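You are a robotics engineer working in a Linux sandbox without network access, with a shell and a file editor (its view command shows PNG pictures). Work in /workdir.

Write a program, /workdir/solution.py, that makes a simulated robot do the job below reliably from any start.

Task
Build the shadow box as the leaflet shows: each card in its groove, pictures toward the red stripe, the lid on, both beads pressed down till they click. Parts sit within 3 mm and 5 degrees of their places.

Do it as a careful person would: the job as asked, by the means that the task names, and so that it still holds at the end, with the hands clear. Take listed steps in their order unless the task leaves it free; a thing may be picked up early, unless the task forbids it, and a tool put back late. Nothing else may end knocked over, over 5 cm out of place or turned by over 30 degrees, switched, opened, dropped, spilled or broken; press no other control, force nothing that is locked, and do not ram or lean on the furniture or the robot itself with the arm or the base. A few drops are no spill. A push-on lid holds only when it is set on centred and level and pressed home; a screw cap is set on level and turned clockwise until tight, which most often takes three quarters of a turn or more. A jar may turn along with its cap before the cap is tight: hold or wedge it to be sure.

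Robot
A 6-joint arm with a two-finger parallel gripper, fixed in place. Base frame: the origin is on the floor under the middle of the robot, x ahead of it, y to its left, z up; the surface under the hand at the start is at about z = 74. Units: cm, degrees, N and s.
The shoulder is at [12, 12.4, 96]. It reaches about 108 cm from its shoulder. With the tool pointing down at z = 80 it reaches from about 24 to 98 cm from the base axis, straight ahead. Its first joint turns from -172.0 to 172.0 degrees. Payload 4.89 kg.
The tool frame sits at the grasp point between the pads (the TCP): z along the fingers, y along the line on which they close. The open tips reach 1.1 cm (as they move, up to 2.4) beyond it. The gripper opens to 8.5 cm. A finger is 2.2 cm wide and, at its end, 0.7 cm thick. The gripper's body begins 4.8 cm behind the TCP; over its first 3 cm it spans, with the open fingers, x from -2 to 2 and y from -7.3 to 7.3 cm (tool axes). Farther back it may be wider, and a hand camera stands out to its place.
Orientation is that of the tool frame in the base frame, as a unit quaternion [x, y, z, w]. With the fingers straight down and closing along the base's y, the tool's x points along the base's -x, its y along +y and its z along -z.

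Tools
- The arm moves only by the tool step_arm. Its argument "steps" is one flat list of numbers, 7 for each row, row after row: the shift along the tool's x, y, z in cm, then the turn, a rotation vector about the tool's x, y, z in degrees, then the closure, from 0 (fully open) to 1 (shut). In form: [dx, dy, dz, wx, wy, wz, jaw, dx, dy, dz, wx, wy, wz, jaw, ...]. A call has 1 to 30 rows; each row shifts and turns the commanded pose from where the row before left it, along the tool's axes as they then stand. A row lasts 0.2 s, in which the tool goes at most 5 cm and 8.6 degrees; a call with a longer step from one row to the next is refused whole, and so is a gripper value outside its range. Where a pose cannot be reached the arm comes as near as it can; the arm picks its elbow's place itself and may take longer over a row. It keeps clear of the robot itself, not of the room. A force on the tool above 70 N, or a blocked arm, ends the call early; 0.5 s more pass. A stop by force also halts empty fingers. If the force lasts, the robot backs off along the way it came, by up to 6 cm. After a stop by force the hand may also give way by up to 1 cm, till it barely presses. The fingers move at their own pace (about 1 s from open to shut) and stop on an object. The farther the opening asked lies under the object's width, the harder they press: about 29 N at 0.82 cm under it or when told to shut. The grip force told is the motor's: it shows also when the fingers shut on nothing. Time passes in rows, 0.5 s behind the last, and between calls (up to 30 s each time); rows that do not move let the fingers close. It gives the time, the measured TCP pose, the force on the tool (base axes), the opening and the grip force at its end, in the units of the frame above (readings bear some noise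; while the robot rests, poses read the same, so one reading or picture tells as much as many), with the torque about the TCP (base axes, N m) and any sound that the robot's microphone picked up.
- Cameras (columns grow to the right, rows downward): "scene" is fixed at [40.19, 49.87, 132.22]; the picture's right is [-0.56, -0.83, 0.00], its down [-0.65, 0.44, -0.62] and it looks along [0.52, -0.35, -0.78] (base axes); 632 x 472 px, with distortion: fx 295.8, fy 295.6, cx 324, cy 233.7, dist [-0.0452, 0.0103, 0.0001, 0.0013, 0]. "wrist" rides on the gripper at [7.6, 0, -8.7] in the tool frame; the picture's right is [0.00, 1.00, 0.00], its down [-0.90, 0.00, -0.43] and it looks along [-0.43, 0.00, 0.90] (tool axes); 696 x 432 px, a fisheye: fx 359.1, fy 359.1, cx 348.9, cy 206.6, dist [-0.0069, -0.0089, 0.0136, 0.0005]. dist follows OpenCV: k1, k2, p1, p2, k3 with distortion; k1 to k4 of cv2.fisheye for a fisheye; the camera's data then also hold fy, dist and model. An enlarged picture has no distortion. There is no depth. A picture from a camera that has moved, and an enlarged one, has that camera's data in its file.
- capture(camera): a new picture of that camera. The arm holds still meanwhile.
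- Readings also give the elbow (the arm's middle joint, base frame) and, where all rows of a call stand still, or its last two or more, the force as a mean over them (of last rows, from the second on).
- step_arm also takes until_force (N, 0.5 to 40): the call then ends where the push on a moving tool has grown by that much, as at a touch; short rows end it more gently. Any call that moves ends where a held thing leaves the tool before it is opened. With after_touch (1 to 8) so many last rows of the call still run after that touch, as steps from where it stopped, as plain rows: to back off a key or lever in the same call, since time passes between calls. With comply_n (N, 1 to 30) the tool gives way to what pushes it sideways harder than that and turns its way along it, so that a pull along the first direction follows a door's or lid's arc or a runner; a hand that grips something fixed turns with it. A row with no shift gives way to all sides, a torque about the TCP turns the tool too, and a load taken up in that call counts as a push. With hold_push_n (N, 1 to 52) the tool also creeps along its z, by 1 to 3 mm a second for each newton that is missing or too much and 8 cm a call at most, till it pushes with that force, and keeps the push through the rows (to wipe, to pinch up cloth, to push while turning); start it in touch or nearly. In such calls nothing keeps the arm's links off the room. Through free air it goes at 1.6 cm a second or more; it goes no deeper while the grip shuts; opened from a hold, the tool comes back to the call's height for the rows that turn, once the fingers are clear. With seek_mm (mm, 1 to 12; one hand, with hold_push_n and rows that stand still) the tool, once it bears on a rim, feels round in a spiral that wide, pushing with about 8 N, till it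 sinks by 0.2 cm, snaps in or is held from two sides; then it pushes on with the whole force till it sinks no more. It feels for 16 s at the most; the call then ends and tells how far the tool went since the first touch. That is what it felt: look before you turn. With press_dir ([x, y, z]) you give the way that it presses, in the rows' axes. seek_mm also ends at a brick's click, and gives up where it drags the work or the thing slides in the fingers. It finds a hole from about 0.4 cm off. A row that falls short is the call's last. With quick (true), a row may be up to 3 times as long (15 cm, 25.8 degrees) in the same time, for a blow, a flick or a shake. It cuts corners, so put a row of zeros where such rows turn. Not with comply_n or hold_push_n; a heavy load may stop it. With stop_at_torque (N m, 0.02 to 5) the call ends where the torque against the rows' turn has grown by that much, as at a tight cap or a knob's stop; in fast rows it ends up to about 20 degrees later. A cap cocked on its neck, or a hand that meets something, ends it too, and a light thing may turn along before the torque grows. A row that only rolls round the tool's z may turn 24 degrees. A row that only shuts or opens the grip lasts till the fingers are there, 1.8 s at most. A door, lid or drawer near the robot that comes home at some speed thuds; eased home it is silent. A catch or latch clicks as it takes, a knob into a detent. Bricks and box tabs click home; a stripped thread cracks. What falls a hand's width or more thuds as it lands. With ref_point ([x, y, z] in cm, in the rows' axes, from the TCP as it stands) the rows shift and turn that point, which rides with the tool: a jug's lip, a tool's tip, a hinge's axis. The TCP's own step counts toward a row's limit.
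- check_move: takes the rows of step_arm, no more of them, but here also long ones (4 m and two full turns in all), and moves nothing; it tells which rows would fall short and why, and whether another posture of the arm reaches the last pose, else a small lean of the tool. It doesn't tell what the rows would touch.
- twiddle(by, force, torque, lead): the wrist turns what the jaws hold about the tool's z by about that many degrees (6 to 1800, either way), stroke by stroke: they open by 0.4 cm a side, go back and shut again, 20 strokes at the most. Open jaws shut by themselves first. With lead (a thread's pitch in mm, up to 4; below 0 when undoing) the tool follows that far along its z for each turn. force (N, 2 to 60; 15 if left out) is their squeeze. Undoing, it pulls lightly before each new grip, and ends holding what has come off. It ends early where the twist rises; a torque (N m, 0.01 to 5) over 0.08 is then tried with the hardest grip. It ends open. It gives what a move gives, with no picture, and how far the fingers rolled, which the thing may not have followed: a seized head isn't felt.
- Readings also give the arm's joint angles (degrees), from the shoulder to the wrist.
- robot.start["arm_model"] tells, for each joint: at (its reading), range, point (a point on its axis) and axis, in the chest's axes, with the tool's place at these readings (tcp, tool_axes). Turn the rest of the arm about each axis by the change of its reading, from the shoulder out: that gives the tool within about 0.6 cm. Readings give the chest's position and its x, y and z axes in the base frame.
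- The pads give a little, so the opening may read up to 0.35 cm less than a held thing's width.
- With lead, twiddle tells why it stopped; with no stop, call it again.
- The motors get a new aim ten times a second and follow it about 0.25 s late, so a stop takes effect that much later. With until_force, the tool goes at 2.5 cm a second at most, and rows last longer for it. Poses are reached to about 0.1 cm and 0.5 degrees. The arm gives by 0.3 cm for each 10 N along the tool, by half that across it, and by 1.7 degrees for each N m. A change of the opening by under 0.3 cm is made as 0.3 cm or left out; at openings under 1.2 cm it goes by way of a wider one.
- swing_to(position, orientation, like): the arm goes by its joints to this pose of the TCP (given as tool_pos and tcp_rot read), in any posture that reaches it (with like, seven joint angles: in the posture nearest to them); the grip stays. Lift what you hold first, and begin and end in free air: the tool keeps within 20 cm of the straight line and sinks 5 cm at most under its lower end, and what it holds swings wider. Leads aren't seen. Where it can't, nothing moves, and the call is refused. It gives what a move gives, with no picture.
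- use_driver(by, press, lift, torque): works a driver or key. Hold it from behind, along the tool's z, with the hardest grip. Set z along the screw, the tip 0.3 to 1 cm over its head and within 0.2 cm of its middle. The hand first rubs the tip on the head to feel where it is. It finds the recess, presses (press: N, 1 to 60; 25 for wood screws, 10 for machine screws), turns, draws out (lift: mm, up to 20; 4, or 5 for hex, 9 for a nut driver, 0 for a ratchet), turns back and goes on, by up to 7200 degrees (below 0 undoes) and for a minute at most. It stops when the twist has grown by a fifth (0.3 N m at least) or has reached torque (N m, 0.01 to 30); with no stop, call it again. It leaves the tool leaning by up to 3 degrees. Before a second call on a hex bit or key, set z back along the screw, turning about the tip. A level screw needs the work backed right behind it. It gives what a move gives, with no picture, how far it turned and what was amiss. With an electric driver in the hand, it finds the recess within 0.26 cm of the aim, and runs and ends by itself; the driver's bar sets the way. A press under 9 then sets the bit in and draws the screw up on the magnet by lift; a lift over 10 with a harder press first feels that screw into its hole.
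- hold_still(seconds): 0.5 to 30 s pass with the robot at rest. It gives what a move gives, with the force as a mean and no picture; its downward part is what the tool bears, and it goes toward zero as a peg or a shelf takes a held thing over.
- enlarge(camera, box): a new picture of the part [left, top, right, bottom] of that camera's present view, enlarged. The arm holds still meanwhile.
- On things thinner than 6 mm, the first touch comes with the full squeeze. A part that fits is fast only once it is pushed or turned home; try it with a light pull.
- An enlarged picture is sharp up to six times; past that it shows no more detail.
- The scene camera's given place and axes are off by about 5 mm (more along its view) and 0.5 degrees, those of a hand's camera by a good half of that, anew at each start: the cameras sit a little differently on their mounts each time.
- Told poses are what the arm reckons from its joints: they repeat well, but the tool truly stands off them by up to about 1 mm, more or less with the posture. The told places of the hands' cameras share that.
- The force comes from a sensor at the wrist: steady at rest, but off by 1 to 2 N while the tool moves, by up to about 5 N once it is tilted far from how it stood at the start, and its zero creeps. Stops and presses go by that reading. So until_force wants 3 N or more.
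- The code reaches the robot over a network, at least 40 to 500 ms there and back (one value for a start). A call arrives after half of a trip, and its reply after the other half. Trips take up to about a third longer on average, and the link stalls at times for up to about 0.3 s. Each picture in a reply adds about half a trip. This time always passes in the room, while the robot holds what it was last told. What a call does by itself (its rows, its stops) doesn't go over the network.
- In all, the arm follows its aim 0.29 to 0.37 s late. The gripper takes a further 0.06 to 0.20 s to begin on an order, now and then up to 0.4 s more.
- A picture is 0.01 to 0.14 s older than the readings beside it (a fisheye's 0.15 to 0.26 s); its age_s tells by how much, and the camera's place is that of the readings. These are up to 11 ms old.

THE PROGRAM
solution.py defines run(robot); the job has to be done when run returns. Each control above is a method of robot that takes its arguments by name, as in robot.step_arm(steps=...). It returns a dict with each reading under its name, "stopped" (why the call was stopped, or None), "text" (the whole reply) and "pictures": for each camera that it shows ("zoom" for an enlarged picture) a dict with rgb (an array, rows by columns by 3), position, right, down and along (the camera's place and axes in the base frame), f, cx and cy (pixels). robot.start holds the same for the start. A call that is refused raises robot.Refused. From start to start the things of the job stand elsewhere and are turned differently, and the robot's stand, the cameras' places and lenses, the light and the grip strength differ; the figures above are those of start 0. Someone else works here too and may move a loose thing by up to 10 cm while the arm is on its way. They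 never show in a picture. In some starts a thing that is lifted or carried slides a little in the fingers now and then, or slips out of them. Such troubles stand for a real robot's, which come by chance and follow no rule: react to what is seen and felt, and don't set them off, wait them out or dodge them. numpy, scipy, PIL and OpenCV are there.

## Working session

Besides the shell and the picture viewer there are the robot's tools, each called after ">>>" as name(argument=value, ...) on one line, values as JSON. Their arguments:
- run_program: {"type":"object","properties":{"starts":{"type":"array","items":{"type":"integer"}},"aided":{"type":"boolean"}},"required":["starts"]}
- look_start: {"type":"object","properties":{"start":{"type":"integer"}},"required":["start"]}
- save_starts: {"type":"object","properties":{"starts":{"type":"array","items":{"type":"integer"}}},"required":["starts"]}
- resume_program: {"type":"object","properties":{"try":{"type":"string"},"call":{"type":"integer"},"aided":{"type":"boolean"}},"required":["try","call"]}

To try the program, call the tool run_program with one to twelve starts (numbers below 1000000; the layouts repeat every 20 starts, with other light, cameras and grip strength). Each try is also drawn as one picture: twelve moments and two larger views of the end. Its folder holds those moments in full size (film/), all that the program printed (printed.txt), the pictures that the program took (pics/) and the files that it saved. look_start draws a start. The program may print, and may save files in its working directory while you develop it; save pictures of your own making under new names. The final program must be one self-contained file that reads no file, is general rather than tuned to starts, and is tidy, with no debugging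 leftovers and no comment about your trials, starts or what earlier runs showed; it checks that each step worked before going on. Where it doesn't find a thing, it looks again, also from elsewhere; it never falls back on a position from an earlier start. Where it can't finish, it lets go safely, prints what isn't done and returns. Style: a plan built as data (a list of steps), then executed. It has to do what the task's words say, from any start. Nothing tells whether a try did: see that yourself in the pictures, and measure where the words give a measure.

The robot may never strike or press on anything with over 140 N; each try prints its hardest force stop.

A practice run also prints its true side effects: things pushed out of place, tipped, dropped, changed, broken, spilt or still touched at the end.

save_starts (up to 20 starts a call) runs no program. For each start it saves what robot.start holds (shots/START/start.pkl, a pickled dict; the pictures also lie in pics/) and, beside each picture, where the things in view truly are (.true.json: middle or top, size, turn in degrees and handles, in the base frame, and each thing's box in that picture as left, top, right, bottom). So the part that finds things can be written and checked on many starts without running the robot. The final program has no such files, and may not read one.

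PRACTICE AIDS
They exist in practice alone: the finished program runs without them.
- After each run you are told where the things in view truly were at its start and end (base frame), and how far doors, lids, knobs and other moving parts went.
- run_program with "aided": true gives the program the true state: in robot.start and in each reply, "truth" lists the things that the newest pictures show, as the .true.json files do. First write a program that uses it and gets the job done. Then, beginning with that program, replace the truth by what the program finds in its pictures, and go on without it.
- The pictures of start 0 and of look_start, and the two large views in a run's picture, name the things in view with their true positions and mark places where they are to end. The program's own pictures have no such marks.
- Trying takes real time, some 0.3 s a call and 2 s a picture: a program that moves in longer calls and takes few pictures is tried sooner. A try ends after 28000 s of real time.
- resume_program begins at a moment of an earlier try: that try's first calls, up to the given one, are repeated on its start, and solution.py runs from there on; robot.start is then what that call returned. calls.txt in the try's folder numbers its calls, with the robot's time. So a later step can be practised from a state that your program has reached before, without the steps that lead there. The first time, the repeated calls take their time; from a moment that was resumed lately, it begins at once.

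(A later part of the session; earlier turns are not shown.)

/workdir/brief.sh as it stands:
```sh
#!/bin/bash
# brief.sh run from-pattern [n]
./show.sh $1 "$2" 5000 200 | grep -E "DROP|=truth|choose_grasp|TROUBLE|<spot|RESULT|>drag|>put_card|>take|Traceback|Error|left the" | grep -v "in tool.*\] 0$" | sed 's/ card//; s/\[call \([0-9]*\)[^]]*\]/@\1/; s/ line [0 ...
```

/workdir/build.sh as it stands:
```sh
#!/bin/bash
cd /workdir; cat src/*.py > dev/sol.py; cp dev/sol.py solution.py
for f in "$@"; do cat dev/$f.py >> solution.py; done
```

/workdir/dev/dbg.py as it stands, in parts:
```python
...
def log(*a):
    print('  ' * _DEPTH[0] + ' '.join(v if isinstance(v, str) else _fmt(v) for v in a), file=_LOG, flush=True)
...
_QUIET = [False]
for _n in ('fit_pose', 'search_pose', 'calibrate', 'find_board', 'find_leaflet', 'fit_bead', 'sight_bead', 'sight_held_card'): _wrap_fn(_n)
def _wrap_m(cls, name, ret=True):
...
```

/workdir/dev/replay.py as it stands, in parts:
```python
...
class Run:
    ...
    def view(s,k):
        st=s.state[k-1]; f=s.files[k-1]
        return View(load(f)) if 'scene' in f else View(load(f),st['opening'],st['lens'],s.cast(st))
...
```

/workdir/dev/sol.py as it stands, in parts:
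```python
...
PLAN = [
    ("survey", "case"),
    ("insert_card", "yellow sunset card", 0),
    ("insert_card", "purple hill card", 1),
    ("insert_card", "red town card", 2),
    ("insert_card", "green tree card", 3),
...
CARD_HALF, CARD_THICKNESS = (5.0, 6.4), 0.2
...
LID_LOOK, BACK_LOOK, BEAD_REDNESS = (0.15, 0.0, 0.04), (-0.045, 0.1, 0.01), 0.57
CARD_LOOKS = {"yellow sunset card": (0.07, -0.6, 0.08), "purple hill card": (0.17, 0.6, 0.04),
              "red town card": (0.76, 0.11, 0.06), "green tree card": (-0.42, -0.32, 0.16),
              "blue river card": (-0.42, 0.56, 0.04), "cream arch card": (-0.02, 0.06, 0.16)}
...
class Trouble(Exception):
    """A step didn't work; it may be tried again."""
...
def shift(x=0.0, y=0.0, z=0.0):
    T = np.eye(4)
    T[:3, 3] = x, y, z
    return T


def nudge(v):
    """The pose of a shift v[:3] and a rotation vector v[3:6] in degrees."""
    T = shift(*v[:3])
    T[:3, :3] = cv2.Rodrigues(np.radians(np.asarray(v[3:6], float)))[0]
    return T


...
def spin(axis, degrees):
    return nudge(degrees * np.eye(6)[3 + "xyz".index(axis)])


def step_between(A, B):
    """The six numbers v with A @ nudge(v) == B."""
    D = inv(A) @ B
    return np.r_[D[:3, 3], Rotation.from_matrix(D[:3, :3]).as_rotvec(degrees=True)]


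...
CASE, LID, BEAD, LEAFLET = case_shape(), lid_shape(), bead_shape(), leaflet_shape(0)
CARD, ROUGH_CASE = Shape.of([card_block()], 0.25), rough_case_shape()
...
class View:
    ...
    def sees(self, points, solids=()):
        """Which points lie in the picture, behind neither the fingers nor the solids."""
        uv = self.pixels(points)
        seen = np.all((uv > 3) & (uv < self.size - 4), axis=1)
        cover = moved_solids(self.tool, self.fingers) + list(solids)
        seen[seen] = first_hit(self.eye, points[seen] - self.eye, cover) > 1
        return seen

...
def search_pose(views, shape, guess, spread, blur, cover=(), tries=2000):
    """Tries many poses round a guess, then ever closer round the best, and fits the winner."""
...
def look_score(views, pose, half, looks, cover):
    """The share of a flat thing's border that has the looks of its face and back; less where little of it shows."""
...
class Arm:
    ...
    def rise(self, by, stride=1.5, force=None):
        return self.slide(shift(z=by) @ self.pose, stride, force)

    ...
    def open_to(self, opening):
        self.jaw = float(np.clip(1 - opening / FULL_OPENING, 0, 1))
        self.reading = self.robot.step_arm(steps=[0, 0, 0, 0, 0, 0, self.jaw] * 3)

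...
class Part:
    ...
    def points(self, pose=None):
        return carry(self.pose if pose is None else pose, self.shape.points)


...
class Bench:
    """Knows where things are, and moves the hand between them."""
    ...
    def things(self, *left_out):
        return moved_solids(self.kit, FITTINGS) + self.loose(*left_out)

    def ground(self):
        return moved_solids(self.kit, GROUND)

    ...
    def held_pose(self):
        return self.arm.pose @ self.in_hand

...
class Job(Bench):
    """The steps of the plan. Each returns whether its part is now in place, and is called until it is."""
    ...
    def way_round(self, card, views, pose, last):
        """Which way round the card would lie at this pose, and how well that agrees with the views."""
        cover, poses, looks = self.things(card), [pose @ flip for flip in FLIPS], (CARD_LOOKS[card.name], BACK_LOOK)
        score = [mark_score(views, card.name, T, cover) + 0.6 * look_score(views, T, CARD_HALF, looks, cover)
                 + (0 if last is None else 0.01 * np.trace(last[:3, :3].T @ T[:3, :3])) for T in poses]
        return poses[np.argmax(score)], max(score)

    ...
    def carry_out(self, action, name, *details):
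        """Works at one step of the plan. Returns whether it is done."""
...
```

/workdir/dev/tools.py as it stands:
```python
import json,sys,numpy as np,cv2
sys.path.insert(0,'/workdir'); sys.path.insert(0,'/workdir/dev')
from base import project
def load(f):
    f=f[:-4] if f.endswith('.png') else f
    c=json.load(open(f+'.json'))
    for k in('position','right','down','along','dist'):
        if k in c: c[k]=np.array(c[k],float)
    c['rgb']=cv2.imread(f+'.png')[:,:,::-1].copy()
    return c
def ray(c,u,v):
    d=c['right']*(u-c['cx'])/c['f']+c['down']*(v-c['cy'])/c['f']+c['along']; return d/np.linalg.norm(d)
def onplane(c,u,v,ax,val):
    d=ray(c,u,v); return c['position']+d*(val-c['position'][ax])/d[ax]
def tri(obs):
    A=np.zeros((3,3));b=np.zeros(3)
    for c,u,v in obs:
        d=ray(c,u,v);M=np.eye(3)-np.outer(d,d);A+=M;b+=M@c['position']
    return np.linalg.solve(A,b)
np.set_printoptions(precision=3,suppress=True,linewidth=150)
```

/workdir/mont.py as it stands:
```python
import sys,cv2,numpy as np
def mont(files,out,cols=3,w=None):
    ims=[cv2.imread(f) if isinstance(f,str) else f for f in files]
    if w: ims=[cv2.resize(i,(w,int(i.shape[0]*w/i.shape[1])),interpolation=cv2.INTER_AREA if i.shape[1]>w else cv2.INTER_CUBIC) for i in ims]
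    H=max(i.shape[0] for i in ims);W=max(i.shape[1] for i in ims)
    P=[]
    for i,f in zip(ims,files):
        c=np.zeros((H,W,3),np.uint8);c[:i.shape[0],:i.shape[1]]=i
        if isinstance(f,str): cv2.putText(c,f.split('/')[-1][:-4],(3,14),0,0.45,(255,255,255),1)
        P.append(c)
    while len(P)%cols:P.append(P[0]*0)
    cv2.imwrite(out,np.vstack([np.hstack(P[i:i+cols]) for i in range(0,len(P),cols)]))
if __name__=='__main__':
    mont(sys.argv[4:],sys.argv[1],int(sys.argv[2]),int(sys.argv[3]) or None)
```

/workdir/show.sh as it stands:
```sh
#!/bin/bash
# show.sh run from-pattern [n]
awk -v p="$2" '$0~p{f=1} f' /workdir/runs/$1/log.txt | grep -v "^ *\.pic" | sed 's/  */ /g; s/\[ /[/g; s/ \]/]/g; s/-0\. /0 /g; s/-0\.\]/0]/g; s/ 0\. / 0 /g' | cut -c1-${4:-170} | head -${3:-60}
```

```bash
cd /workdir && for s in 0 3 9 15; do echo == $s; ./brief.sh 022_start$s "DROP" 9; done; echo == 6; ./brief.sh 022_start6 "DROP" 22; python mont.py /tmp/m.png 3 520 $(for s in 0 3 6 9 12 15; do ls runs/022_start$s/pics/*.png | sort -t/ -k4 -n | tail -4 | head -1; done)
```

```text
== 0
DROP lid 4 6 <[0.08 0.01 16.41] r[-0.1 -0.2 -0.1]>
!!TROUBLE forced drop @58
=truth slotted lid [17.06 0.22 0.44] 90.00 180
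<spot_lid False None 24s
<spot_lid False None 21s
<spot_lid False None 16s
<spot_lid False None 18s
<spot_lid False None 26s
<spot_lid False None 21s
== 3
DROP lid 5 6 <[0.06 -0.05 16.41] r[0.2 -0.1 -0.1]>
!!TROUBLE forced drop @58
=truth slotted lid [13.76 0.08 1.56] -95.00 180
=truth red end bead [11.97 5.08 1.06] 83.00 0
<spot_lid True <[13.65 0.1 2.44] r[0.4 0 174.7]> 24s
<choose_grasp (G[0 0 3.4]z[0. 0 -1.]x[0. 1. 0.], <[0.04 -0.03 11.8] r[0. 0 0.1]>)
>take lid @73
!!TROUBLE the fingers missed it @85
<spot_lid True <[13.7 0.1 2.52] r[0.4 0.1 174.7]> 22s
== 9
DROP lid 4 6 <[-0.01 -0.1 16.4] r[0. 0 -0.2]>
!!TROUBLE forced drop @58
=truth slotted lid [9.87 -0.13 6.38] 45.00 69
<spot_lid False None 98s
<spot_lid False None 44s
<spot_lid True <[8.47 0.05 5.88] r[0.1 69. -0.1]> 17s
<choose_grasp None
!!TROUBLE there is no way to take it @97
<spot_lid True <[8.47 0.04 5.78] r[102. -0.2 148.3]> 34s
== 15
DROP lid 4 6 <[-0.13 0 16.41] r[0.2 -0.1 -0.4]>
!!TROUBLE forced drop @58
=truth slotted lid [17.02 -0.45 0.74] 93.00 168
<spot_lid True <[17.2 -0.43 1.39] r[19.9 0.5 -175.7]> 24s
<choose_grasp (G[0 0 3.4]z[0. 0 -1.]x[0. 1. 0.], <[-0.11 0.04 11.8] r[0 0 0]>)
>take lid @73
!!TROUBLE the fingers missed it @85
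<spot_lid True <[17.17 -0.43 1.4] r[0.2 -12. 3.1]> 24s
<choose_grasp (G[0 0 3.4]z[0. 0 -1.]x[0. 1. 0.], <[-0.08 0.04 11.8] r[0 0 -0.1]>)
== 6
DROP lid 6 6 <[0.04 -0.02 16.42] r[-0.2 -0.3 0.2]>
!!TROUBLE forced drop @58
=truth slotted lid [5.07 0.04 13.74] 90.00 15
<spot_lid True <[4.54 -0.01 12.19] r[-23.8 -0.1 -178.4]> 22s
<choose_grasp (G[0 0 3.4]z[0. 0 -1.]x[0. 1. 0.], <[0.02 0.03 11.8] r[0. 0 0.]>)
>take lid @73
=truth slotted lid [15.16 0.02 17.94] -90.00 0 in tool [0.04 0.09 1.87]
=truth slotted lid [0.16 0.12 17.94] -90.00 0 in tool [0.08 0.1 1.89]
=truth slotted lid [0.16 0.12 13.34] -90.00 0 in tool [0.11 0.08 4.85]
RESULT lid True
<spot_bead False None 23s
<spot_bead False None
<spot_bead False None 20s
<spot_bead False None 15s
<spot_bead True <[-2.53 24.44 1.01] r[0. 0 0]> 18s
<choose_grasp None
<choose_grasp None
!!TROUBLE there is no way to take it @182
<spot_bead True <[-2.52 24.45 1.] r[0. 0 0]> 20s
<choose_grasp None
<choose_grasp None 3s
!!TROUBLE there is no way to take it @191
```

View /tmp/m.png

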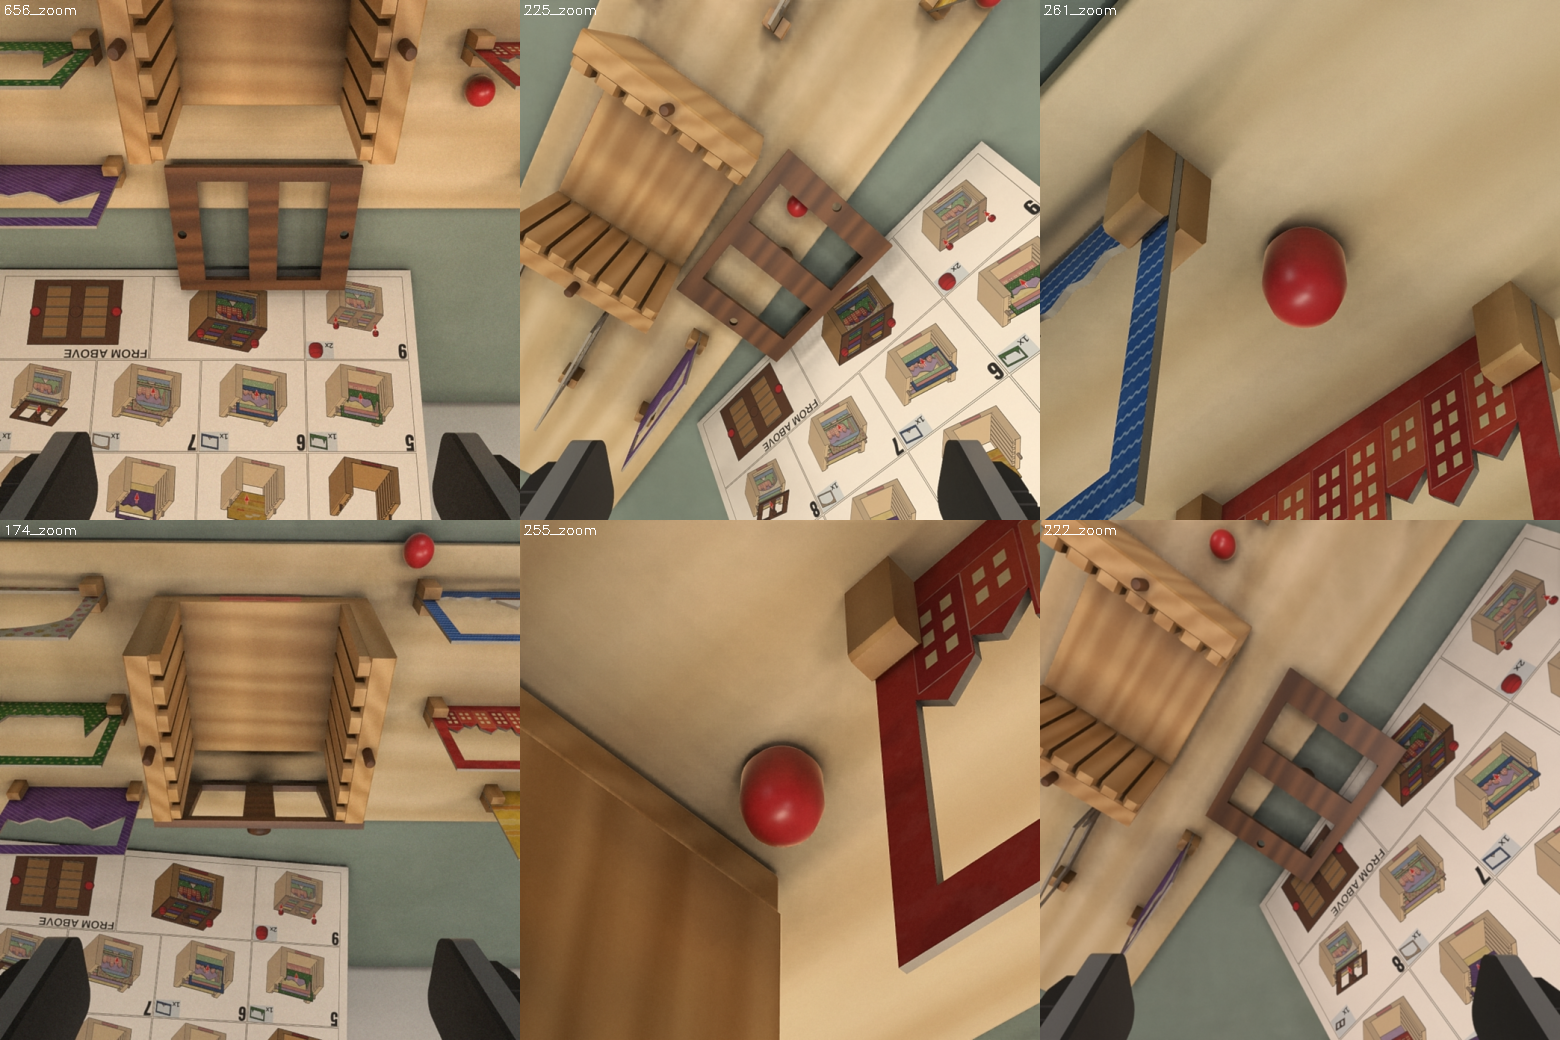

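```bash
cd /workdir && for d in runs/0{07,08,09,10,11,12,13,14,15,17,19,20}_*; do [ -f $d/log.txt ] || continue; n=$(grep -c "left the tool" $d/log.txt); l=$(grep -c ">put_lid_on" $d/log.txt); b=$(grep -c ">press_bead" $d/log.txt); c=$(grep -c ">insert_card" $d/log.txt); w=$(awk '/^>(insert|put_lid|press)/{s=$2} /left the tool/{printf "%s ", s}' $d/log.txt); echo -n "${d#runs/}:c$c,l$l,b$b[$w] "; done; echo; grep -h -B3 "left the tool" runs/01[3-9]*/log.txt runs/020*/log.txt | grep "left the" | cut -c1-220
```

```text
007_start0:c0,l0,b0[] 007_start9:c0,l0,b0[] 008_start1:c0,l0,b0[] 008_start2:c0,l0,b0[] 008_start3:c0,l0,b0[  ] 008_start4:c0,l0,b0[  ] 008_start5:c0,l0,b0[] 008_start6:c0,l0,b0[] 008_start7:c0,l0,b0[] 008_start8:c0,l0,b0[] 009_start0:c0,l0,b0[] 010_start12:c0,l0,b0[] 011_start0:c4,l0,b0[] 012_start0:c13,l0,b0[] 012_start12:c13,l0,b0[] 013_start0:c6,l2,b7[lid second second ] 013_start12:c7,l8,b0[] 014_start1:c0,l0,b0[] 014_start13:c0,l0,b0[] 014_start4:c0,l0,b0[] 015_start1:c6,l1,b3[] 015_start13:c6,l1,b8[] 015_start4:c7,l1,b9[second ] 017_start0:c6,l1,b8[] 017_start12:c4,l0,b0[] 017_start13:c6,l1,b6[] 017_start17:c6,l1,b3[] 017_start6:c6,l1,b2[] 017_start8:c7,l1,b4[purple ] 019_start0:c6,l1,b3[] 019_start12:c14,l0,b0[red red ] 019_start16:c6,l1,b13[second second ] 019_start3:c6,l1,b2[] 019_start4:c6,l1,b14[second second ] 019_start9:c13,l0,b0[] 020_start1:c6,l1,b3[] 020_start10:c6,l1,b3[] 020_start12:c6,l1,b3[] 020_start16:c6,l1,b2[] 020_start4:c7,l1,b5[yellow ] 020_start5:c6,l2,b3[] 020_start7:c6,l1,b2[] 020_start9:c6,l1,b2[] 
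  #230 heard: thud;stopped in row 7: the held thing left the tool; the commanded pose is now the measured one [-0.2  0.4 -0.4] w 0.00 <[ 10.3  -38.41  14.71] r[  0.1   0.4 110.5]>
  #423 stopped in row 4: the held thing left the tool; the commanded pose is now the measured one [-1.1  0.3 -0.5] w 0.00 <[ 0.1  -7.82 16.73] r[  0.   -0.3 122.2]>
  #515 stopped in row 5: the held thing left the tool; the commanded pose is now the measured one [-1.   0.3 -0.6] w 0.00 <[ 0.66 -7.8  16.73] r[ -0.4  -0.1 118.3]>
      #483 heard: thud;stopped in row 20: the held thing left the tool; the commanded pose is now the measured one [-1.2  0.4  0.8] w 0.00 <[  4.24 -20.99  10.  ] r[-14.3  34.   42.2]>
  #225 stopped in row 9: the held thing left the tool; the commanded pose is now the measured one [-0.5  0.8 -0.3] w 0.00 <[ 9.83 18.55 17.82] r[  0.3 -90.   -0. ]>
  #222 stopped in row 1: the held thing left the tool; the commanded pose is now the measured one [ 0.1 -0.4 -0.5] w 0.00 <[11.56 27.55  8.1 ] r[  0.5 -89.8   0.2]>
  #273 stopped in row 15: the held thing left the tool; the commanded pose is now the measured one [ 0.2 -0.4 -0.3] w 0.00 <[11.64 27.18  9.78] r[  0. -90.   0.]>
  #436 stopped in row 4: the held thing left the tool; the commanded pose is now the measured one [-0.6  0.3 -1.1] w 0.00 <[  2.56 -17.95  13.48] r[  0.1 -89.9   0.7]>
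  #79 heard: thud;stopped in row 11: the held thing left the tool; the commanded pose is now the measured one [0.4 0.8 0.6] w 0.00 <[ 5.69 -5.65 18.42] r[ -0.1 -90.    0.2]>
  #674 heard: thud;stopped in row 13: the held thing left the tool; the commanded pose is now the measured one [-1.5 -1.  -0.7] w 0.00 <[ 6.7  -7.49 21.68] r[  0.  -90.3   0.1]>
      #1395 stopped in row 6: the held thing left the tool; the commanded pose is now the measured one [-2.3 -0.6 -1.3] w 0.00 <[ -6.54 -17.93   7.53] r[  0.3 -90.5   0. ]>
      #153 stopped in row 11: the held thing left the tool; the commanded pose is now the measured one [-0.2  0.6  0.3] w 0.00 <[ 2.51 20.98  9.91] r[ 83.2 -59.2  83.3]>
      #244 stopped in row 15: the held thing left the tool; the commanded pose is now the measured one [-0.3 -0.2 -0.4] w 0.00 <[ 2.53 21.   10.03] r[ 75.7 -64.9  75.2]>
  #314 stopped in row 6: the held thing left the tool; the commanded pose is now the measured one [0.8 0.2 1.2] w 0.00 <[ 0.06  5.78 21.31] r[ -0.   -0.5 -19.3]>
  #606 heard: thud;stopped in row 7: the held thing left the tool; the commanded pose is now the measured one [0.1 0.9 1.8] w 0.00 <[ 5.27  5.32 21.1 ] r[-0.1  0.  18.5]>
      #295 heard: thud;stopped in row 17: the held thing left the tool; the commanded pose is now the measured one [ 0.6  0.4 -0.3] w 0.00 <[14.31 20.67 17.01] r[ 78.1 126.1 -28.5]>
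  #353 stopped in row 6: the held thing left the tool; the commanded pose is now the measured one [-0.2  0.5  0.5] w 0.00 <[ 0.03  5.23 21.3 ] r[-0.1  0.3 21. ]>
    #52 stopped in row 6: the held thing left the tool; the commanded pose is now the measured one [ 0.4  0.5 -0.3] w 0.00 <[11.53 29.01  7.51] r[  0.  -90.1  -0.7]>
```

```bash
cd /workdir && cat > dev/drops.py <<'E'


# ======== forced drops with real recovery (test only)
_rng = [None]; _dropped = set(); _budget = {}
_ttg = Bench.try_to_go
def _drop_go(job, target):
    part, arm = job.held, job.arm
    kind = part and ('card' if part.shape is CARD else 'lid' if part.shape is LID else 'bead')
    if not part or id(part) in _dropped or kind not in DROP_KINDS: return _ttg(job, target)
    rng = _rng[0] = _rng[0] or np.random.default_rng(int(abs(arm.robot.start['pictures']['scene']['position'][0]) * 1e5) % 100000 + SEED)
    way = job.way(arm.pose, arm.joints, target, arm.opening, load=part.points(job.in_hand)[::4])
    if not way: return False
    path = way[0]
    if id(part) not in _budget: _budget[id(part)] = rng.uniform(*{'card': (0.15, 1), 'lid': (0.3, 1.3), 'bead': (0.2, 1)}[kind]) * len(path)
    if _budget[id(part)] > len(path):
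        _budget[id(part)] -= len(path); return _ttg(job, target)
    _dropped.add(id(part)); n = max(1, int(_budget[id(part)])); op = 1 - (arm.opening + 1.1) / 8.5
    rows = [[*step_between(A, B), 1.0 if i < n - 2 else op] for i, (A, B) in enumerate(zip([arm.pose] + path, path[:n + 3]))]
    for i in range(0, len(rows), 30): arm.reading = arm.robot.step_arm(steps=np.ravel(rows[i:i + 30]).tolist())
    log('DROP', part, n, len(path), job.held_pose())
    arm.open_to(arm.opening + 0.3); arm.rise(4)
    raise Trouble('forced drop')
Bench.try_to_go = _drop_go
def _run(robot):
    job = Job(robot); job.carry_out(*PLAN[0])
    last = max(i for i, step in enumerate(PLAN) if any(k in step[1] for k in DROP_KINDS))
    for step in PLAN[1:last + 1]:
        ok = job.carry_out(*step); log("RESULT", step[1], ok)
        if not ok: break
DROP_KINDS, SEED = ("bead",), 1
ATTEMPTS = 8
import builtins as _b
print = lambda *a, **k: _b.print(*a, **k) if 'file' in k else None
E
./build.sh dbg drops
```

```text
(no output)
```

>>> run_program(starts=[0,3,6,9,12,15], aided=true)

```text
start 0: the program ran to its end; ended at 1059 s after 568 calls; force stops 0; side effects: none; picture: runs/023_start0/film.png
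truly, at the start (base frame, cm): yellow sunset card middle [66.5, 57.0, 80.1], turned -90.0 degrees; purple hill card middle [66.5, 10.0, 80.1], turned -90.0 degrees; red town card middle [57.5, 49.0, 80.1], turned -90.0 degrees; green tree card middle [57.5, 10.0, 80.1], turned -90.0 degrees; blue river card middle [48.5, 46.0, 80.1], turned -90.0 degrees; cream arch card middle [48.5, 10.0, 80.1], turned -90.0 degrees; slotted lid middle [65.2, -10.3, 76.6], turned -160.0 degrees; red end bead middle [63.9, 37.5, 76.1], turned 68.0 degrees; red end bead middle [60.4, 44.4, 76.1], turned -79.0 degrees
truly, at the end (base frame, cm): yellow sunset card middle [59.7, 27.9, 81.7], turned -91.0 degrees; purple hill card middle [57.8, 28.0, 81.7], turned -91.0 degrees; red town card middle [55.9, 28.0, 81.7], turned -91.0 degrees; green tree card middle [54.0, 28.1, 81.7], turned -91.0 degrees; blue river card middle [52.1, 28.1, 81.7], turned -91.0 degrees; cream arch card middle [50.2, 28.1, 81.7], turned -91.0 degrees; slotted lid middle [55.0, 28.1, 88.4], turned 89.0 degrees; red end bead middle [55.1, 35.3, 88.5], turned -142.0 degrees; red end bead middle [54.9, 20.7, 88.5], turned 89.0 degrees; grooved case middle [55.0, 28.0, 81.8], turned -91.0 degrees; shadow box project board middle [58.0, 28.0, 75.7], turned -90.0 degrees; shadow box leaflet middle [87.2, 22.3, 87.3], turned -90.0 degrees

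start 3: the program ran to its end; ended at 1046 s after 532 calls; force stops 0; side effects: none; picture: runs/023_start3/film.png
truly, at the start (base frame, cm): yellow sunset card middle [66.5, 57.0, 80.1], turned -90.0 degrees; purple hill card middle [66.5, 10.0, 80.1], turned -90.0 degrees; red town card middle [57.5, 49.0, 80.1], turned -90.0 degrees; green tree card middle [57.5, 10.0, 80.1], turned -90.0 degrees; blue river card middle [48.5, 46.0, 80.1], turned -90.0 degrees; cream arch card middle [48.5, 10.0, 80.1], turned -90.0 degrees; slotted lid middle [59.0, -16.1, 76.5], turned -107.0 degrees; red end bead middle [66.3, 33.2, 76.1], turned 81.0 degrees; grooved case middle [55.0, 28.0, 81.8], turned -90.0 degrees; shadow box project board middle [58.0, 28.0, 75.7], turned -90.0 degrees
truly, at the end (base frame, cm): yellow sunset card middle [59.8, 28.0, 81.7], turned -90.0 degrees; purple hill card middle [57.8, 28.0, 81.7], turned -90.0 degrees; red town card middle [55.9, 27.9, 81.7], turned -90.0 degrees; green tree card middle [54.0, 27.9, 81.7], turned -90.0 degrees; blue river card middle [52.1, 28.0, 81.7], turned -90.0 degrees; cream arch card middle [50.2, 27.9, 81.7], turned -90.0 degrees; slotted lid middle [54.9, 28.0, 88.4], turned 90.0 degrees; red end bead middle [55.0, 35.3, 88.5], turned -22.0 degrees; red end bead middle [72.6, 23.1, 75.0], turned 127.0 degrees; grooved case middle [55.0, 28.0, 81.8], turned -90.0 degrees; shadow box leaflet middle [84.3, 24.8, 87.3], turned -96.0 degrees; shadow box project board middle [58.0, 28.0, 75.7], turned -90.0 degrees

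start 6: the program ran to its end; ended at 1152 s after 622 calls; force stops 0; side effects: none; picture: runs/023_start6/film.png
truly, at the start (base frame, cm): yellow sunset card middle [66.5, 52.0, 80.1], turned -90.0 degrees; purple hill card middle [66.5, 5.0, 80.1], turned -90.0 degrees; red town card middle [57.5, 44.0, 80.1], turned -90.0 degrees; green tree card middle [57.5, 5.0, 80.1], turned -90.0 degrees; blue river card middle [48.5, 41.0, 80.1], turned -90.0 degrees; cream arch card middle [48.5, 5.0, 80.1], turned -90.0 degrees; slotted lid middle [57.1, -11.1, 76.6], turned -17.0 degrees; red end bead middle [63.2, 37.3, 76.1], turned -140.0 degrees; red end bead middle [52.4, 47.4, 76.1], turned 151.0 degrees; grooved case middle [55.0, 23.0, 81.8], turned -90.0 degrees; shadow box project board middle [58.0, 23.0, 75.7], turned -90.0 degrees; shadow box leaflet middle [85.1, 28.7, 87.3], turned -87.0 degrees
truly, at the end (base frame, cm): yellow sunset card middle [59.8, 23.1, 81.7], turned -90.0 degrees; purple hill card middle [57.8, 23.1, 81.7], turned -90.0 degrees; red town card middle [55.9, 23.0, 81.7], turned -90.0 degrees; green tree card middle [54.0, 23.1, 81.7], turned -90.0 degrees; blue river card middle [52.2, 23.0, 81.7], turned -90.0 degrees; cream arch card middle [50.2, 23.0, 81.7], turned -90.0 degrees; slotted lid middle [55.0, 23.0, 88.4], turned 91.0 degrees; red end bead middle [55.0, 30.3, 88.5], turned 40.0 degrees; red end bead middle [51.4, 25.4, 87.3], turned -84.0 degrees; grooved case middle [55.0, 23.0, 81.8], turned -90.0 degrees; shadow box project board middle [58.0, 23.0, 75.7], turned -90.0 degrees; shadow box leaflet middle [85.1, 28.7, 87.3], turned -87.0 degrees

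start 9: the program ran to its end; ended at 1445 s after 785 calls; force stops 0; side effects: none; picture: runs/023_start9/film.png
truly, at the start (base frame, cm): yellow sunset card middle [87.3, -20.9, 80.1], turned -135.0 degrees; purple hill card middle [54.1, -54.1, 80.1], turned -135.0 degrees; red town card middle [75.3, -20.2, 80.1], turned -135.0 degrees; green tree card middle [47.7, -47.7, 80.1], turned -135.0 degrees; blue river card middle [66.8, -15.9, 80.1], turned -135.0 degrees; cream arch card middle [41.4, -41.4, 80.1], turned -135.0 degrees; slotted lid middle [38.0, -61.0, 76.6], turned -45.0 degrees; red end bead middle [83.7, -14.7, 76.1], turned 123.0 degrees; red end bead middle [59.9, -18.9, 76.1], turned -19.0 degrees; grooved case middle [58.7, -33.2, 81.8], turned -135.0 degrees; shadow box project board middle [60.8, -35.4, 75.7], turned -135.0 degrees
truly, at the end (base frame, cm): yellow sunset card middle [62.0, -36.7, 81.7], turned -135.0 degrees; purple hill card middle [60.7, -35.2, 81.7], turned -135.0 degrees; red town card middle [59.4, -33.8, 81.7], turned -135.0 degrees; green tree card middle [58.0, -32.5, 81.7], turned -135.0 degrees; blue river card middle [56.7, -31.2, 81.7], turned -135.0 degrees; cream arch card middle [55.3, -29.9, 81.7], turned -135.0 degrees; slotted lid middle [58.7, -33.3, 88.4], turned -135.0 degrees; red end bead middle [63.8, -28.1, 88.5], turned -14.0 degrees; red end bead middle [53.5, -38.4, 88.5], turned -19.0 degrees; grooved case middle [58.7, -33.3, 81.8], turned -135.0 degrees; shadow box project board middle [60.8, -35.4, 75.7], turned -135.0 degrees; shadow box leaflet middle [72.5, -62.7, 87.3], turned -140.0 degrees

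start 12: the program ran to its end; ended at 2280 s after 629 calls; force stops 0; side effects: none; picture: runs/023_start12/film.png
truly, at the start (base frame, cm): yellow sunset card middle [76.5, 27.0, 80.1], turned -90.0 degrees; purple hill card middle [76.5, -20.0, 80.1], turned -90.0 degrees; red town card middle [67.5, 19.0, 80.1], turned -90.0 degrees; green tree card middle [67.5, -20.0, 80.1], turned -90.0 degrees; blue river card middle [58.5, 16.0, 80.1], turned -90.0 degrees; cream arch card middle [58.5, -20.0, 80.1], turned -90.0 degrees; slotted lid middle [75.2, -43.1, 76.6], turned 135.0 degrees; red end bead middle [64.5, 30.0, 76.1], turned 45.0 degrees; red end bead middle [71.0, 10.4, 76.1], turned -65.0 degrees
truly, at the end (base frame, cm): yellow sunset card middle [69.7, -2.0, 81.7], turned -90.0 degrees; purple hill card middle [72.3, -14.1, 80.0], turned -91.0 degrees; red town card middle [67.5, 19.0, 80.1], turned -90.0 degrees; green tree card middle [67.5, -20.0, 80.1], turned -90.0 degrees; blue river card middle [58.5, 16.0, 80.1], turned -90.0 degrees; cream arch card middle [58.5, -20.0, 80.1], turned -90.0 degrees; slotted lid middle [75.2, -43.1, 76.6], turned 135.0 degrees; red end bead middle [64.5, 30.0, 76.1], turned 45.0 degrees; red end bead middle [71.0, 10.4, 76.1], turned -65.0 degrees; shadow box leaflet middle [92.5, -6.8, 87.3], turned -91.0 degrees; grooved case middle [65.0, -2.0, 81.8], turned -90.0 degrees; shadow box project board middle [68.0, -2.0, 75.7], turned -90.0 degrees

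start 15: the program ran to its end; ended at 712 s after 357 calls; force stops 0; side effects: none; picture: runs/023_start15/film.png
truly, at the start (base frame, cm): yellow sunset card middle [66.5, 62.0, 80.1], turned -90.0 degrees; purple hill card middle [66.5, 15.0, 80.1], turned -90.0 degrees; red town card middle [57.5, 54.0, 80.1], turned -90.0 degrees; green tree card middle [57.5, 15.0, 80.1], turned -90.0 degrees; blue river card middle [48.5, 51.0, 80.1], turned -90.0 degrees; cream arch card middle [48.5, 15.0, 80.1], turned -90.0 degrees; slotted lid middle [64.5, -5.4, 76.6], turned 139.0 degrees; red end bead middle [56.3, 44.6, 76.1], turned -152.0 degrees; red end bead middle [45.8, 52.4, 76.1], turned 42.0 degrees; grooved case middle [55.0, 33.0, 81.8], turned -90.0 degrees; shadow box project board middle [58.0, 33.0, 75.7], turned -90.0 degrees
truly, at the end (base frame, cm): yellow sunset card middle [59.7, 33.0, 81.7], turned -90.0 degrees; purple hill card middle [57.9, 32.9, 81.7], turned -90.0 degrees; red town card middle [55.9, 32.9, 81.7], turned -90.0 degrees; green tree card middle [54.0, 32.9, 81.7], turned -90.0 degrees; blue river card middle [52.1, 33.0, 81.7], turned -90.0 degrees; cream arch card middle [50.3, 33.0, 81.7], turned -90.0 degrees; slotted lid middle [55.1, 33.0, 88.4], turned 90.0 degrees; red end bead middle [56.9, 35.3, 86.9], turned -135.0 degrees; red end bead middle [55.0, 40.3, 88.5], turned -138.0 degrees; grooved case middle [55.0, 33.0, 81.8], turned -90.0 degrees
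```

```bash
cd /workdir && echo == 12; ./show.sh 023_start12 "left the" 400 150 | grep -E "=truth|choose_gr|TROUBLE|<spot|<find_flat|left the" | head -14;  for s in 3 6 15; do echo == $s; grep -c DROP runs/023_start$s/log.txt; ./brief.sh 023_start$s "DROP" 200 | tac | awk '/DROP/{print;exit} 1' | tac | head -11; done; python mont.py /tmp/m.png 3 520 $(ls runs/023_start12/pics/*.png | sort -t/ -k4 -n | sed -n '22,24p') $(for s in 3 6 15; do ls runs/023_start$s/pics/*.png | sort -t/ -k4 -n | tail -3 | head -1; done)
```

```text
== 12
 #53 stopped in row 4: the held thing left the tool; the commanded pose is now the measured one [0.2 0.3 -0.9] w 0.00 <[11.52 29.08 13.01] r[0.4 -90. 
 !!TROUBLE it slipped out of the fingers [call 53] line 899
 <spot_card True <[11.55 28.95 4.85] r[0.1 -90.4 0]> 7s
 <choose_grasp (G[5.43 0.58 0.]z[-0.97 -0.24 0]x[-0.24 0.97 0], <[4.69 0.02 6.6] r[0.1 -90. 0.1]>)
 =truth yellow sunse [4.67 0.09 19.8] -90.00 0 in tool [0.75 0.05 5.22]
 =truth yellow sunse [4.67 0.09 6.6] -90.00 0
 <choose_grasp (G[5.43 0.58 0.]z[-0.97 -0.24 0]x[-0.24 0.97 0], <[2.77 -0.01 6.6] r[0 -90. 0]>)
 #104 stopped in row 6: the held thing left the tool; the commanded pose is now the measured one [-0.2 0.3 -0.4] w 0.00 <[11.37 -17.91 7.58] r[0. -90.
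 !!TROUBLE it slipped out of the fingers [call 104] line 899
 <spot_card True <[11.52 -18.1 5.02] r[-0.2 -90. -0.1]> 6s
 <choose_grasp (G[5.43 0.58 0.]z[-0.97 -0.24 0]x[-0.24 0.97 0], <[2.95 -0.05 6.6] r[-0.1 -90. -0.1]>)
 #131 heard: thud;stopped in row 11: the held thing left the tool; the commanded pose is now the measured one [0.4 0.3 -0.4] w 0.00 <[5.63 -5.99 19.05
 !!TROUBLE it slipped out of the fingers [call 131] line 899
 =truth purple hill [7.4 -12.06 4.9] -91.00 12
== 3
2
DROP second bead 17 28 <[7.85 1.1 17.18] r[0.4 -0.2 45.8]>
!!TROUBLE forced drop @445
=truth red end bead [17.7 -4.88 -0.03] 127.00 0
<spot_bead False None 12s
<spot_bead True <[17.69 -4.93 -0.07] r[0. 0 0.]> 10s
<choose_grasp None
<choose_grasp None
!!TROUBLE there is no way to take it @478
<spot_bead True <[17.69 -4.92 -0.07] r[0. 0 0.]> 10s
<choose_grasp None
<choose_grasp None
== 6
2
DROP second bead 28 35 <[-0.11 -4.63 21.35] r[0.5 0 -164.4]>
!!TROUBLE forced drop @412
=truth red end bead [-3.49 2.43 12.3] -84.00 40
<spot_bead False None 6s
<spot_bead False None
<spot_bead False None
<spot_bead False None
<spot_bead False None
<spot_bead False None
<spot_bead False None
<spot_bead False None
== 15
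1
DROP first bead 13 35 <[1.56 -8.11 21.11] r[5.9 -1.9 -37.1]>
!!TROUBLE forced drop @241
=truth red end bead [1.66 2.27 11.95] -135.00 177
<spot_bead False None 9s
<spot_bead False None
<spot_bead True <[-9.31 19.34 1.] r[0 0 0.]> 11s
<choose_grasp (G[0. 0 1.7]z[0. 0 -1.]x[1. 0 0.], <[-0.09 7.28 13.4] r[0 0 179.8]>)
>take first bead @286
=truth red end bead [-0.19 7.15 17.55] -139.00 1 in tool [0.04 -0.01 1.57]
=truth red end bead [-0.19 7.25 13.65] -139.00 0 in tool [0.05 -0.08 4.57]
RESULT first bead True
```

View /tmp/m.png

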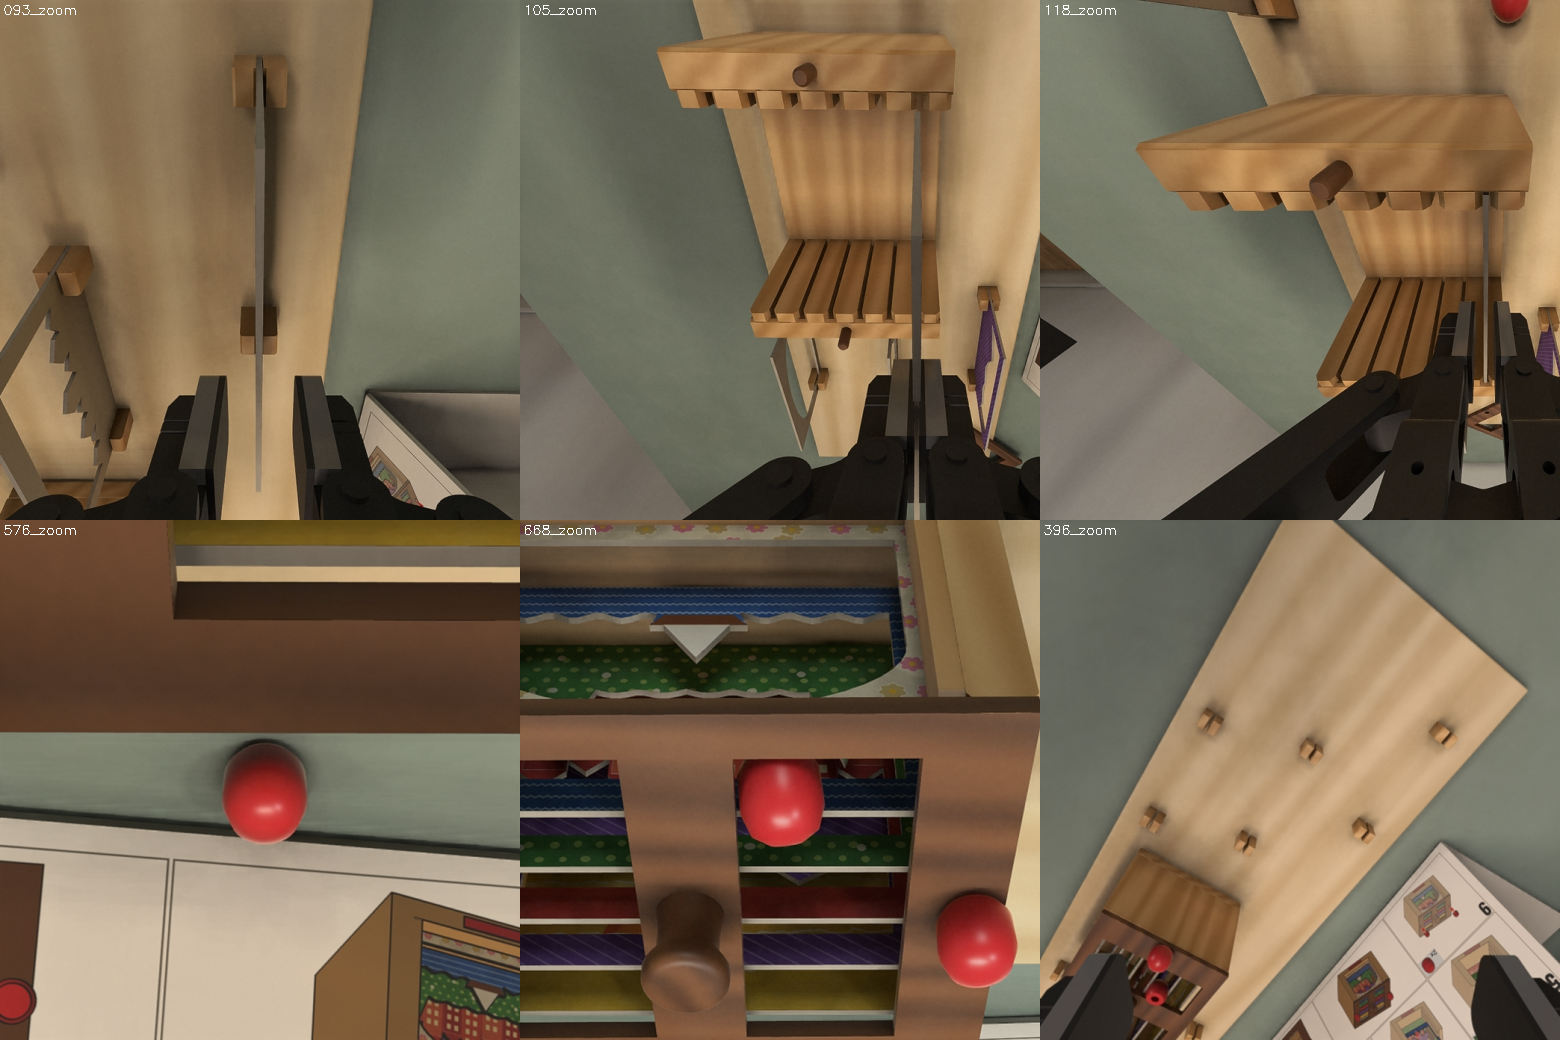

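```bash
cd /workdir && ./show.sh 023_start12 "#131" 400 190 | grep -E "=truth|choose_gr|TROUBLE|<spot|<find_flat|left the|fit_plate|>stand|>take" | head -24; python mont.py /tmp/m.png 2 600 $(ls runs/023_start12/pics/*.png | sort -t/ -k4 -n | grep -v /000_ | sed -n '31,34p')
```

```text
 #131 heard: thud;stopped in row 11: the held thing left the tool; the commanded pose is now the measured one [0.4 0.3 -0.4] w 0.00 <[5.63 -5.99 19.05] r[-0.2 -90. 0.]>
 !!TROUBLE it slipped out of the fingers [call 131] line 899
 =truth purple hill [7.4 -12.06 4.9] -91.00 12
```

View /tmp/m.png

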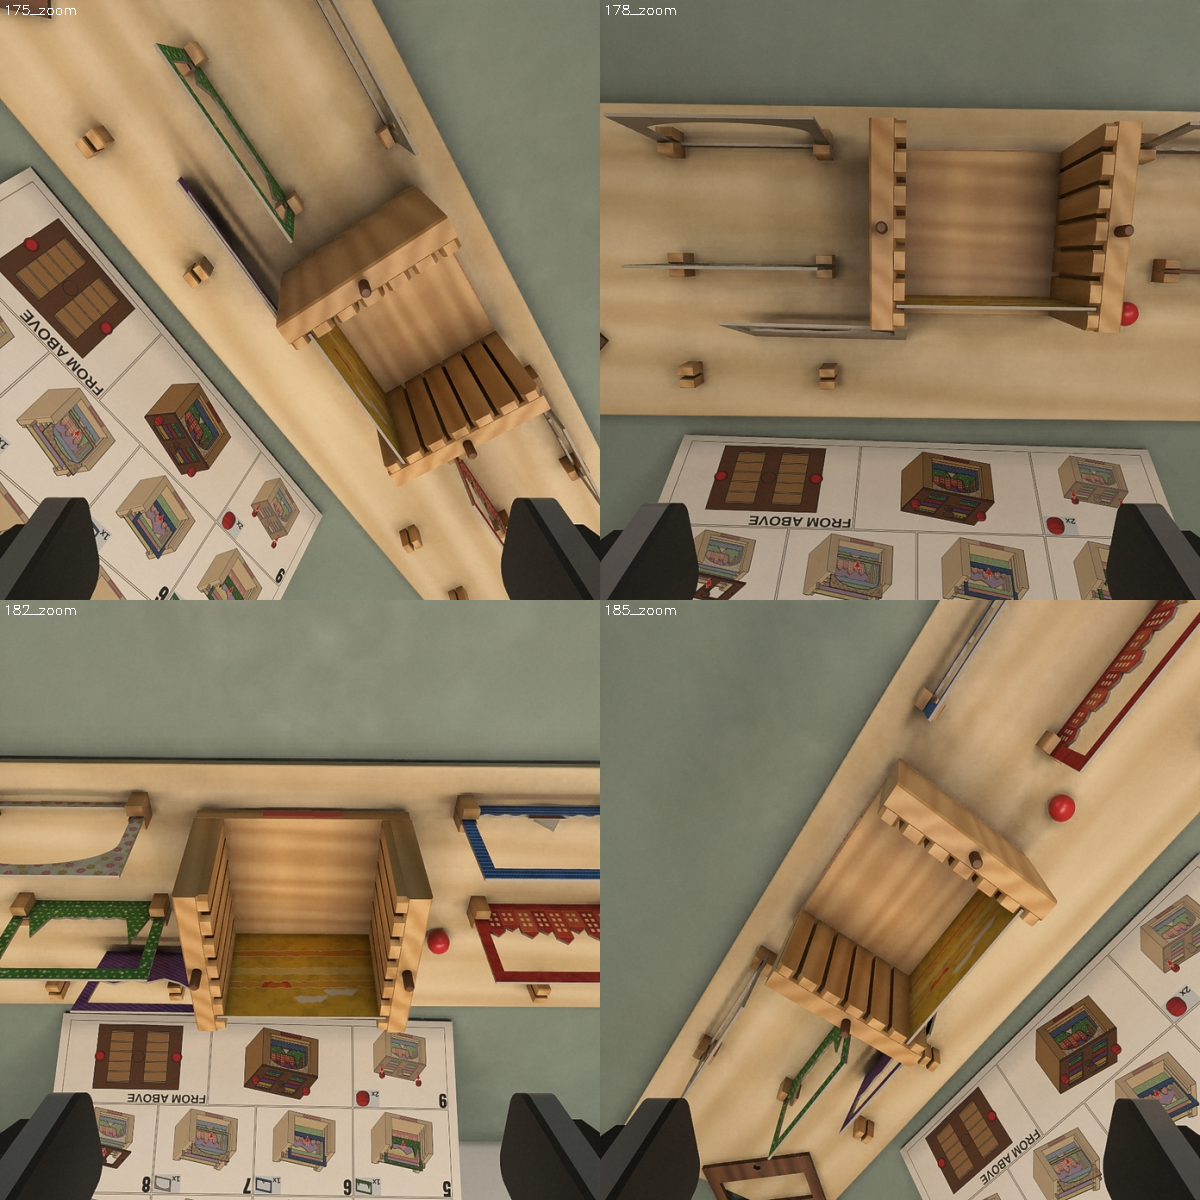

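```bash
cd /workdir && sed -i "s/'sight_bead', 'sight_held_card'): _wrap_fn/'sight_bead', 'sight_held_card', 'fit_plate'): _wrap_fn/" dev/dbg.py; ./show.sh 023_start12 "#131" 40000 200 | grep -E "=truth|choose_gr|TROUBLE|<spot|<find_flat|left the|fit_plate|>stand|>take" | sed 's/\[-*0\.[0-9]* -*[0-9.]* -*[0-9.]*\]$//' | cut -c1-170 | head -30
```

```text
 #131 heard: thud;stopped in row 11: the held thing left the tool; the commanded pose is now the measured one [0.4 0.3 -0.4] w 0.00 <[5.63 -5.99 19.05] r[-0.2 -90. 0.]>
 !!TROUBLE it slipped out of the fingers [call 131] line 899
 =truth purple hill [7.4 -12.06 4.9] -91.00 12
 <find_flat [0] 143s
 <spot_card False None 148s
 <find_flat [5] <[18.74 -2.78 4.47] r 0.40 <[18.6 -18.75 4.27 0.39 <[15.04 -1.47 4.2] r 0.43 <[7.21 -12.02 5.17 0.42 <[7.27 -12.1 5.01 0.42 96s
 <spot_card False None 101s
 <find_flat [1] <[17.53 -14.79 3.58 0.24 198s
 <spot_card False None 202s
 <find_flat [1] <[7.31 -12.07 4.93 0.43 137s
 <spot_card False None 140s
 <find_flat [4] <[7.44 -18.55 11.29 0.43 <[8.4 -11.26 5.72 0.07 <[0.55 -18.17 14.77 0.47 <[7.46 -18.73 11.31 0.36 41s
 <spot_card False None 43s
 <find_flat [4] <[19.87 11.5 4.23] r 0.44 <[15.46 7.45 4.26] r 0.30 <[14.99 12.43 5.36] r 0.40 <[18.49 10.3 3.87] r 0.34 110s
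 <spot_card False None 112s
 <find_flat [3] <[-8.09 20.69 3.05] r 0.31 <[-7.57 17.95 4.39] r 0.18 <[-7.61 20.67 2.85] r 0.32 18s
 <spot_card False None 21s
 <find_flat [0] 35s
 <spot_card False None 35s
 <find_flat [6] <[8.7 38.24 1.7] r 0.03 <[8.9 37.39 0.44] r 0.02 <[9.05 36.94 -0.06] r 0.02 <[9.69 38.53 4.13] r 0.04 <[6.54 37.65 0.34] r 0.02 <[9.9 37.56 2.95] r 0.02 1
 <spot_card False None 19s
 !!TROUBLE it is nowhere to be seen [call 242] line 1308
 <find_flat [2] <[7.3 -12.08 4.9 0.43 <[14.84 -3.38 5.49] r 0.31 74s
 <spot_card False None 77s
 <find_flat [4] <[19.87 11.55 4.82] r 0.44 <[15.72 7.9 3.91] r 0.29 <[19.11 10.91 5.95] r 0.53 <[19.33 12.24 5.26] r 0.43 79s
 <spot_card True <[19.11 10.91 5.95] r[-76.9 77.7 -68.5]> 82s
 >stand_card purple hill card [call 266 t=820.5]
 <choose_grasp (G[4.8 -3.7 0.]z[-0.71 0.71 0]x[-0.71 -0.71 0.], <[11.5 29. 5.] r[0 -90. 0]>)
 >take purple hill card [call 275 t=865.1]
 !!TROUBLE it isn't where it was [call 279] line 1160
```

```bash
cd /workdir && cat > dev/t_tmp4.py <<'E'
from replay import *
R=Run('023_start12')
name='purple hill card'
ks=[k for k in range(25,len(R.state)) if R.state[k-1]['poses'][name] is None and k>28]
print(ks[:6], R.state[40]['poses']['leaflet'][:3,3])
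j=R.job(33); card=j.parts[name]; looks=(CARD_LOOKS[name],BACK_LOOK)
truth=j.kit@shift(7.35,-12.06,4.9)@spin('z',-1)@spin('y',-102)
false=j.kit@nudge([19.11,10.91,5.95,-76.9,77.7,-68.5])
for k in range(ks[0],ks[0]+44,4):
    views=[R.view(i) for i in range(k,k+4)]; out=[]
    for g in (truth,false):
        if not views[0].sees(g[None,:3,3])[0]: out.append('-'); continue
        pose,s=search_pose(views,CARD,g,[.2,.2,.2,1,1,1],.2,j.ground()+j.things())
        out.append(f"{(inv(j.kit)@pose)[:3,3].round(1)} s{s:.2f} like{j.way_round(card,views,pose,None)[1]:.2f} look{look_score(views,pose,CARD_HALF,looks,j.things()):.2f}")
    print(k,*out)
E
PYTHONPATH=dev:$PYTHONPATH python dev/t_tmp4.py
```

```text
[29, 30, 31, 32, 33, 34] [83.07 -7.07 74.24]
29 [  7.3 -12.1   4.8] s0.68 like1.00 look0.33 [20.  10.3  5.4] s0.34 like0.36 look0.49
33 [  7.3 -12.1   4.9] s0.79 like0.91 look0.32 [19.2 10.1  5.7] s0.48 like0.53 look0.75
37 [  7.3 -12.2   4.9] s0.83 like0.98 look0.51 [19.5 11.1  5.5] s0.17 like0.40 look0.48
41 [  7.3 -12.1   4.9] s0.77 like0.98 look0.30 -
45 [  7.3 -12.    5. ] s0.79 like1.13 look0.50 -
49 - [19.9 10.8  5. ] s0.38 like0.43 look0.68
53 - [20.1 10.8  5.6] s0.54 like0.19 look0.34
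57 - -
61 - -
65 [  7.2 -12.1   4.9] s0.78 like0.99 look0.30 -
69 - [19.9 10.8  5. ] s0.37 like0.42 look0.69
```

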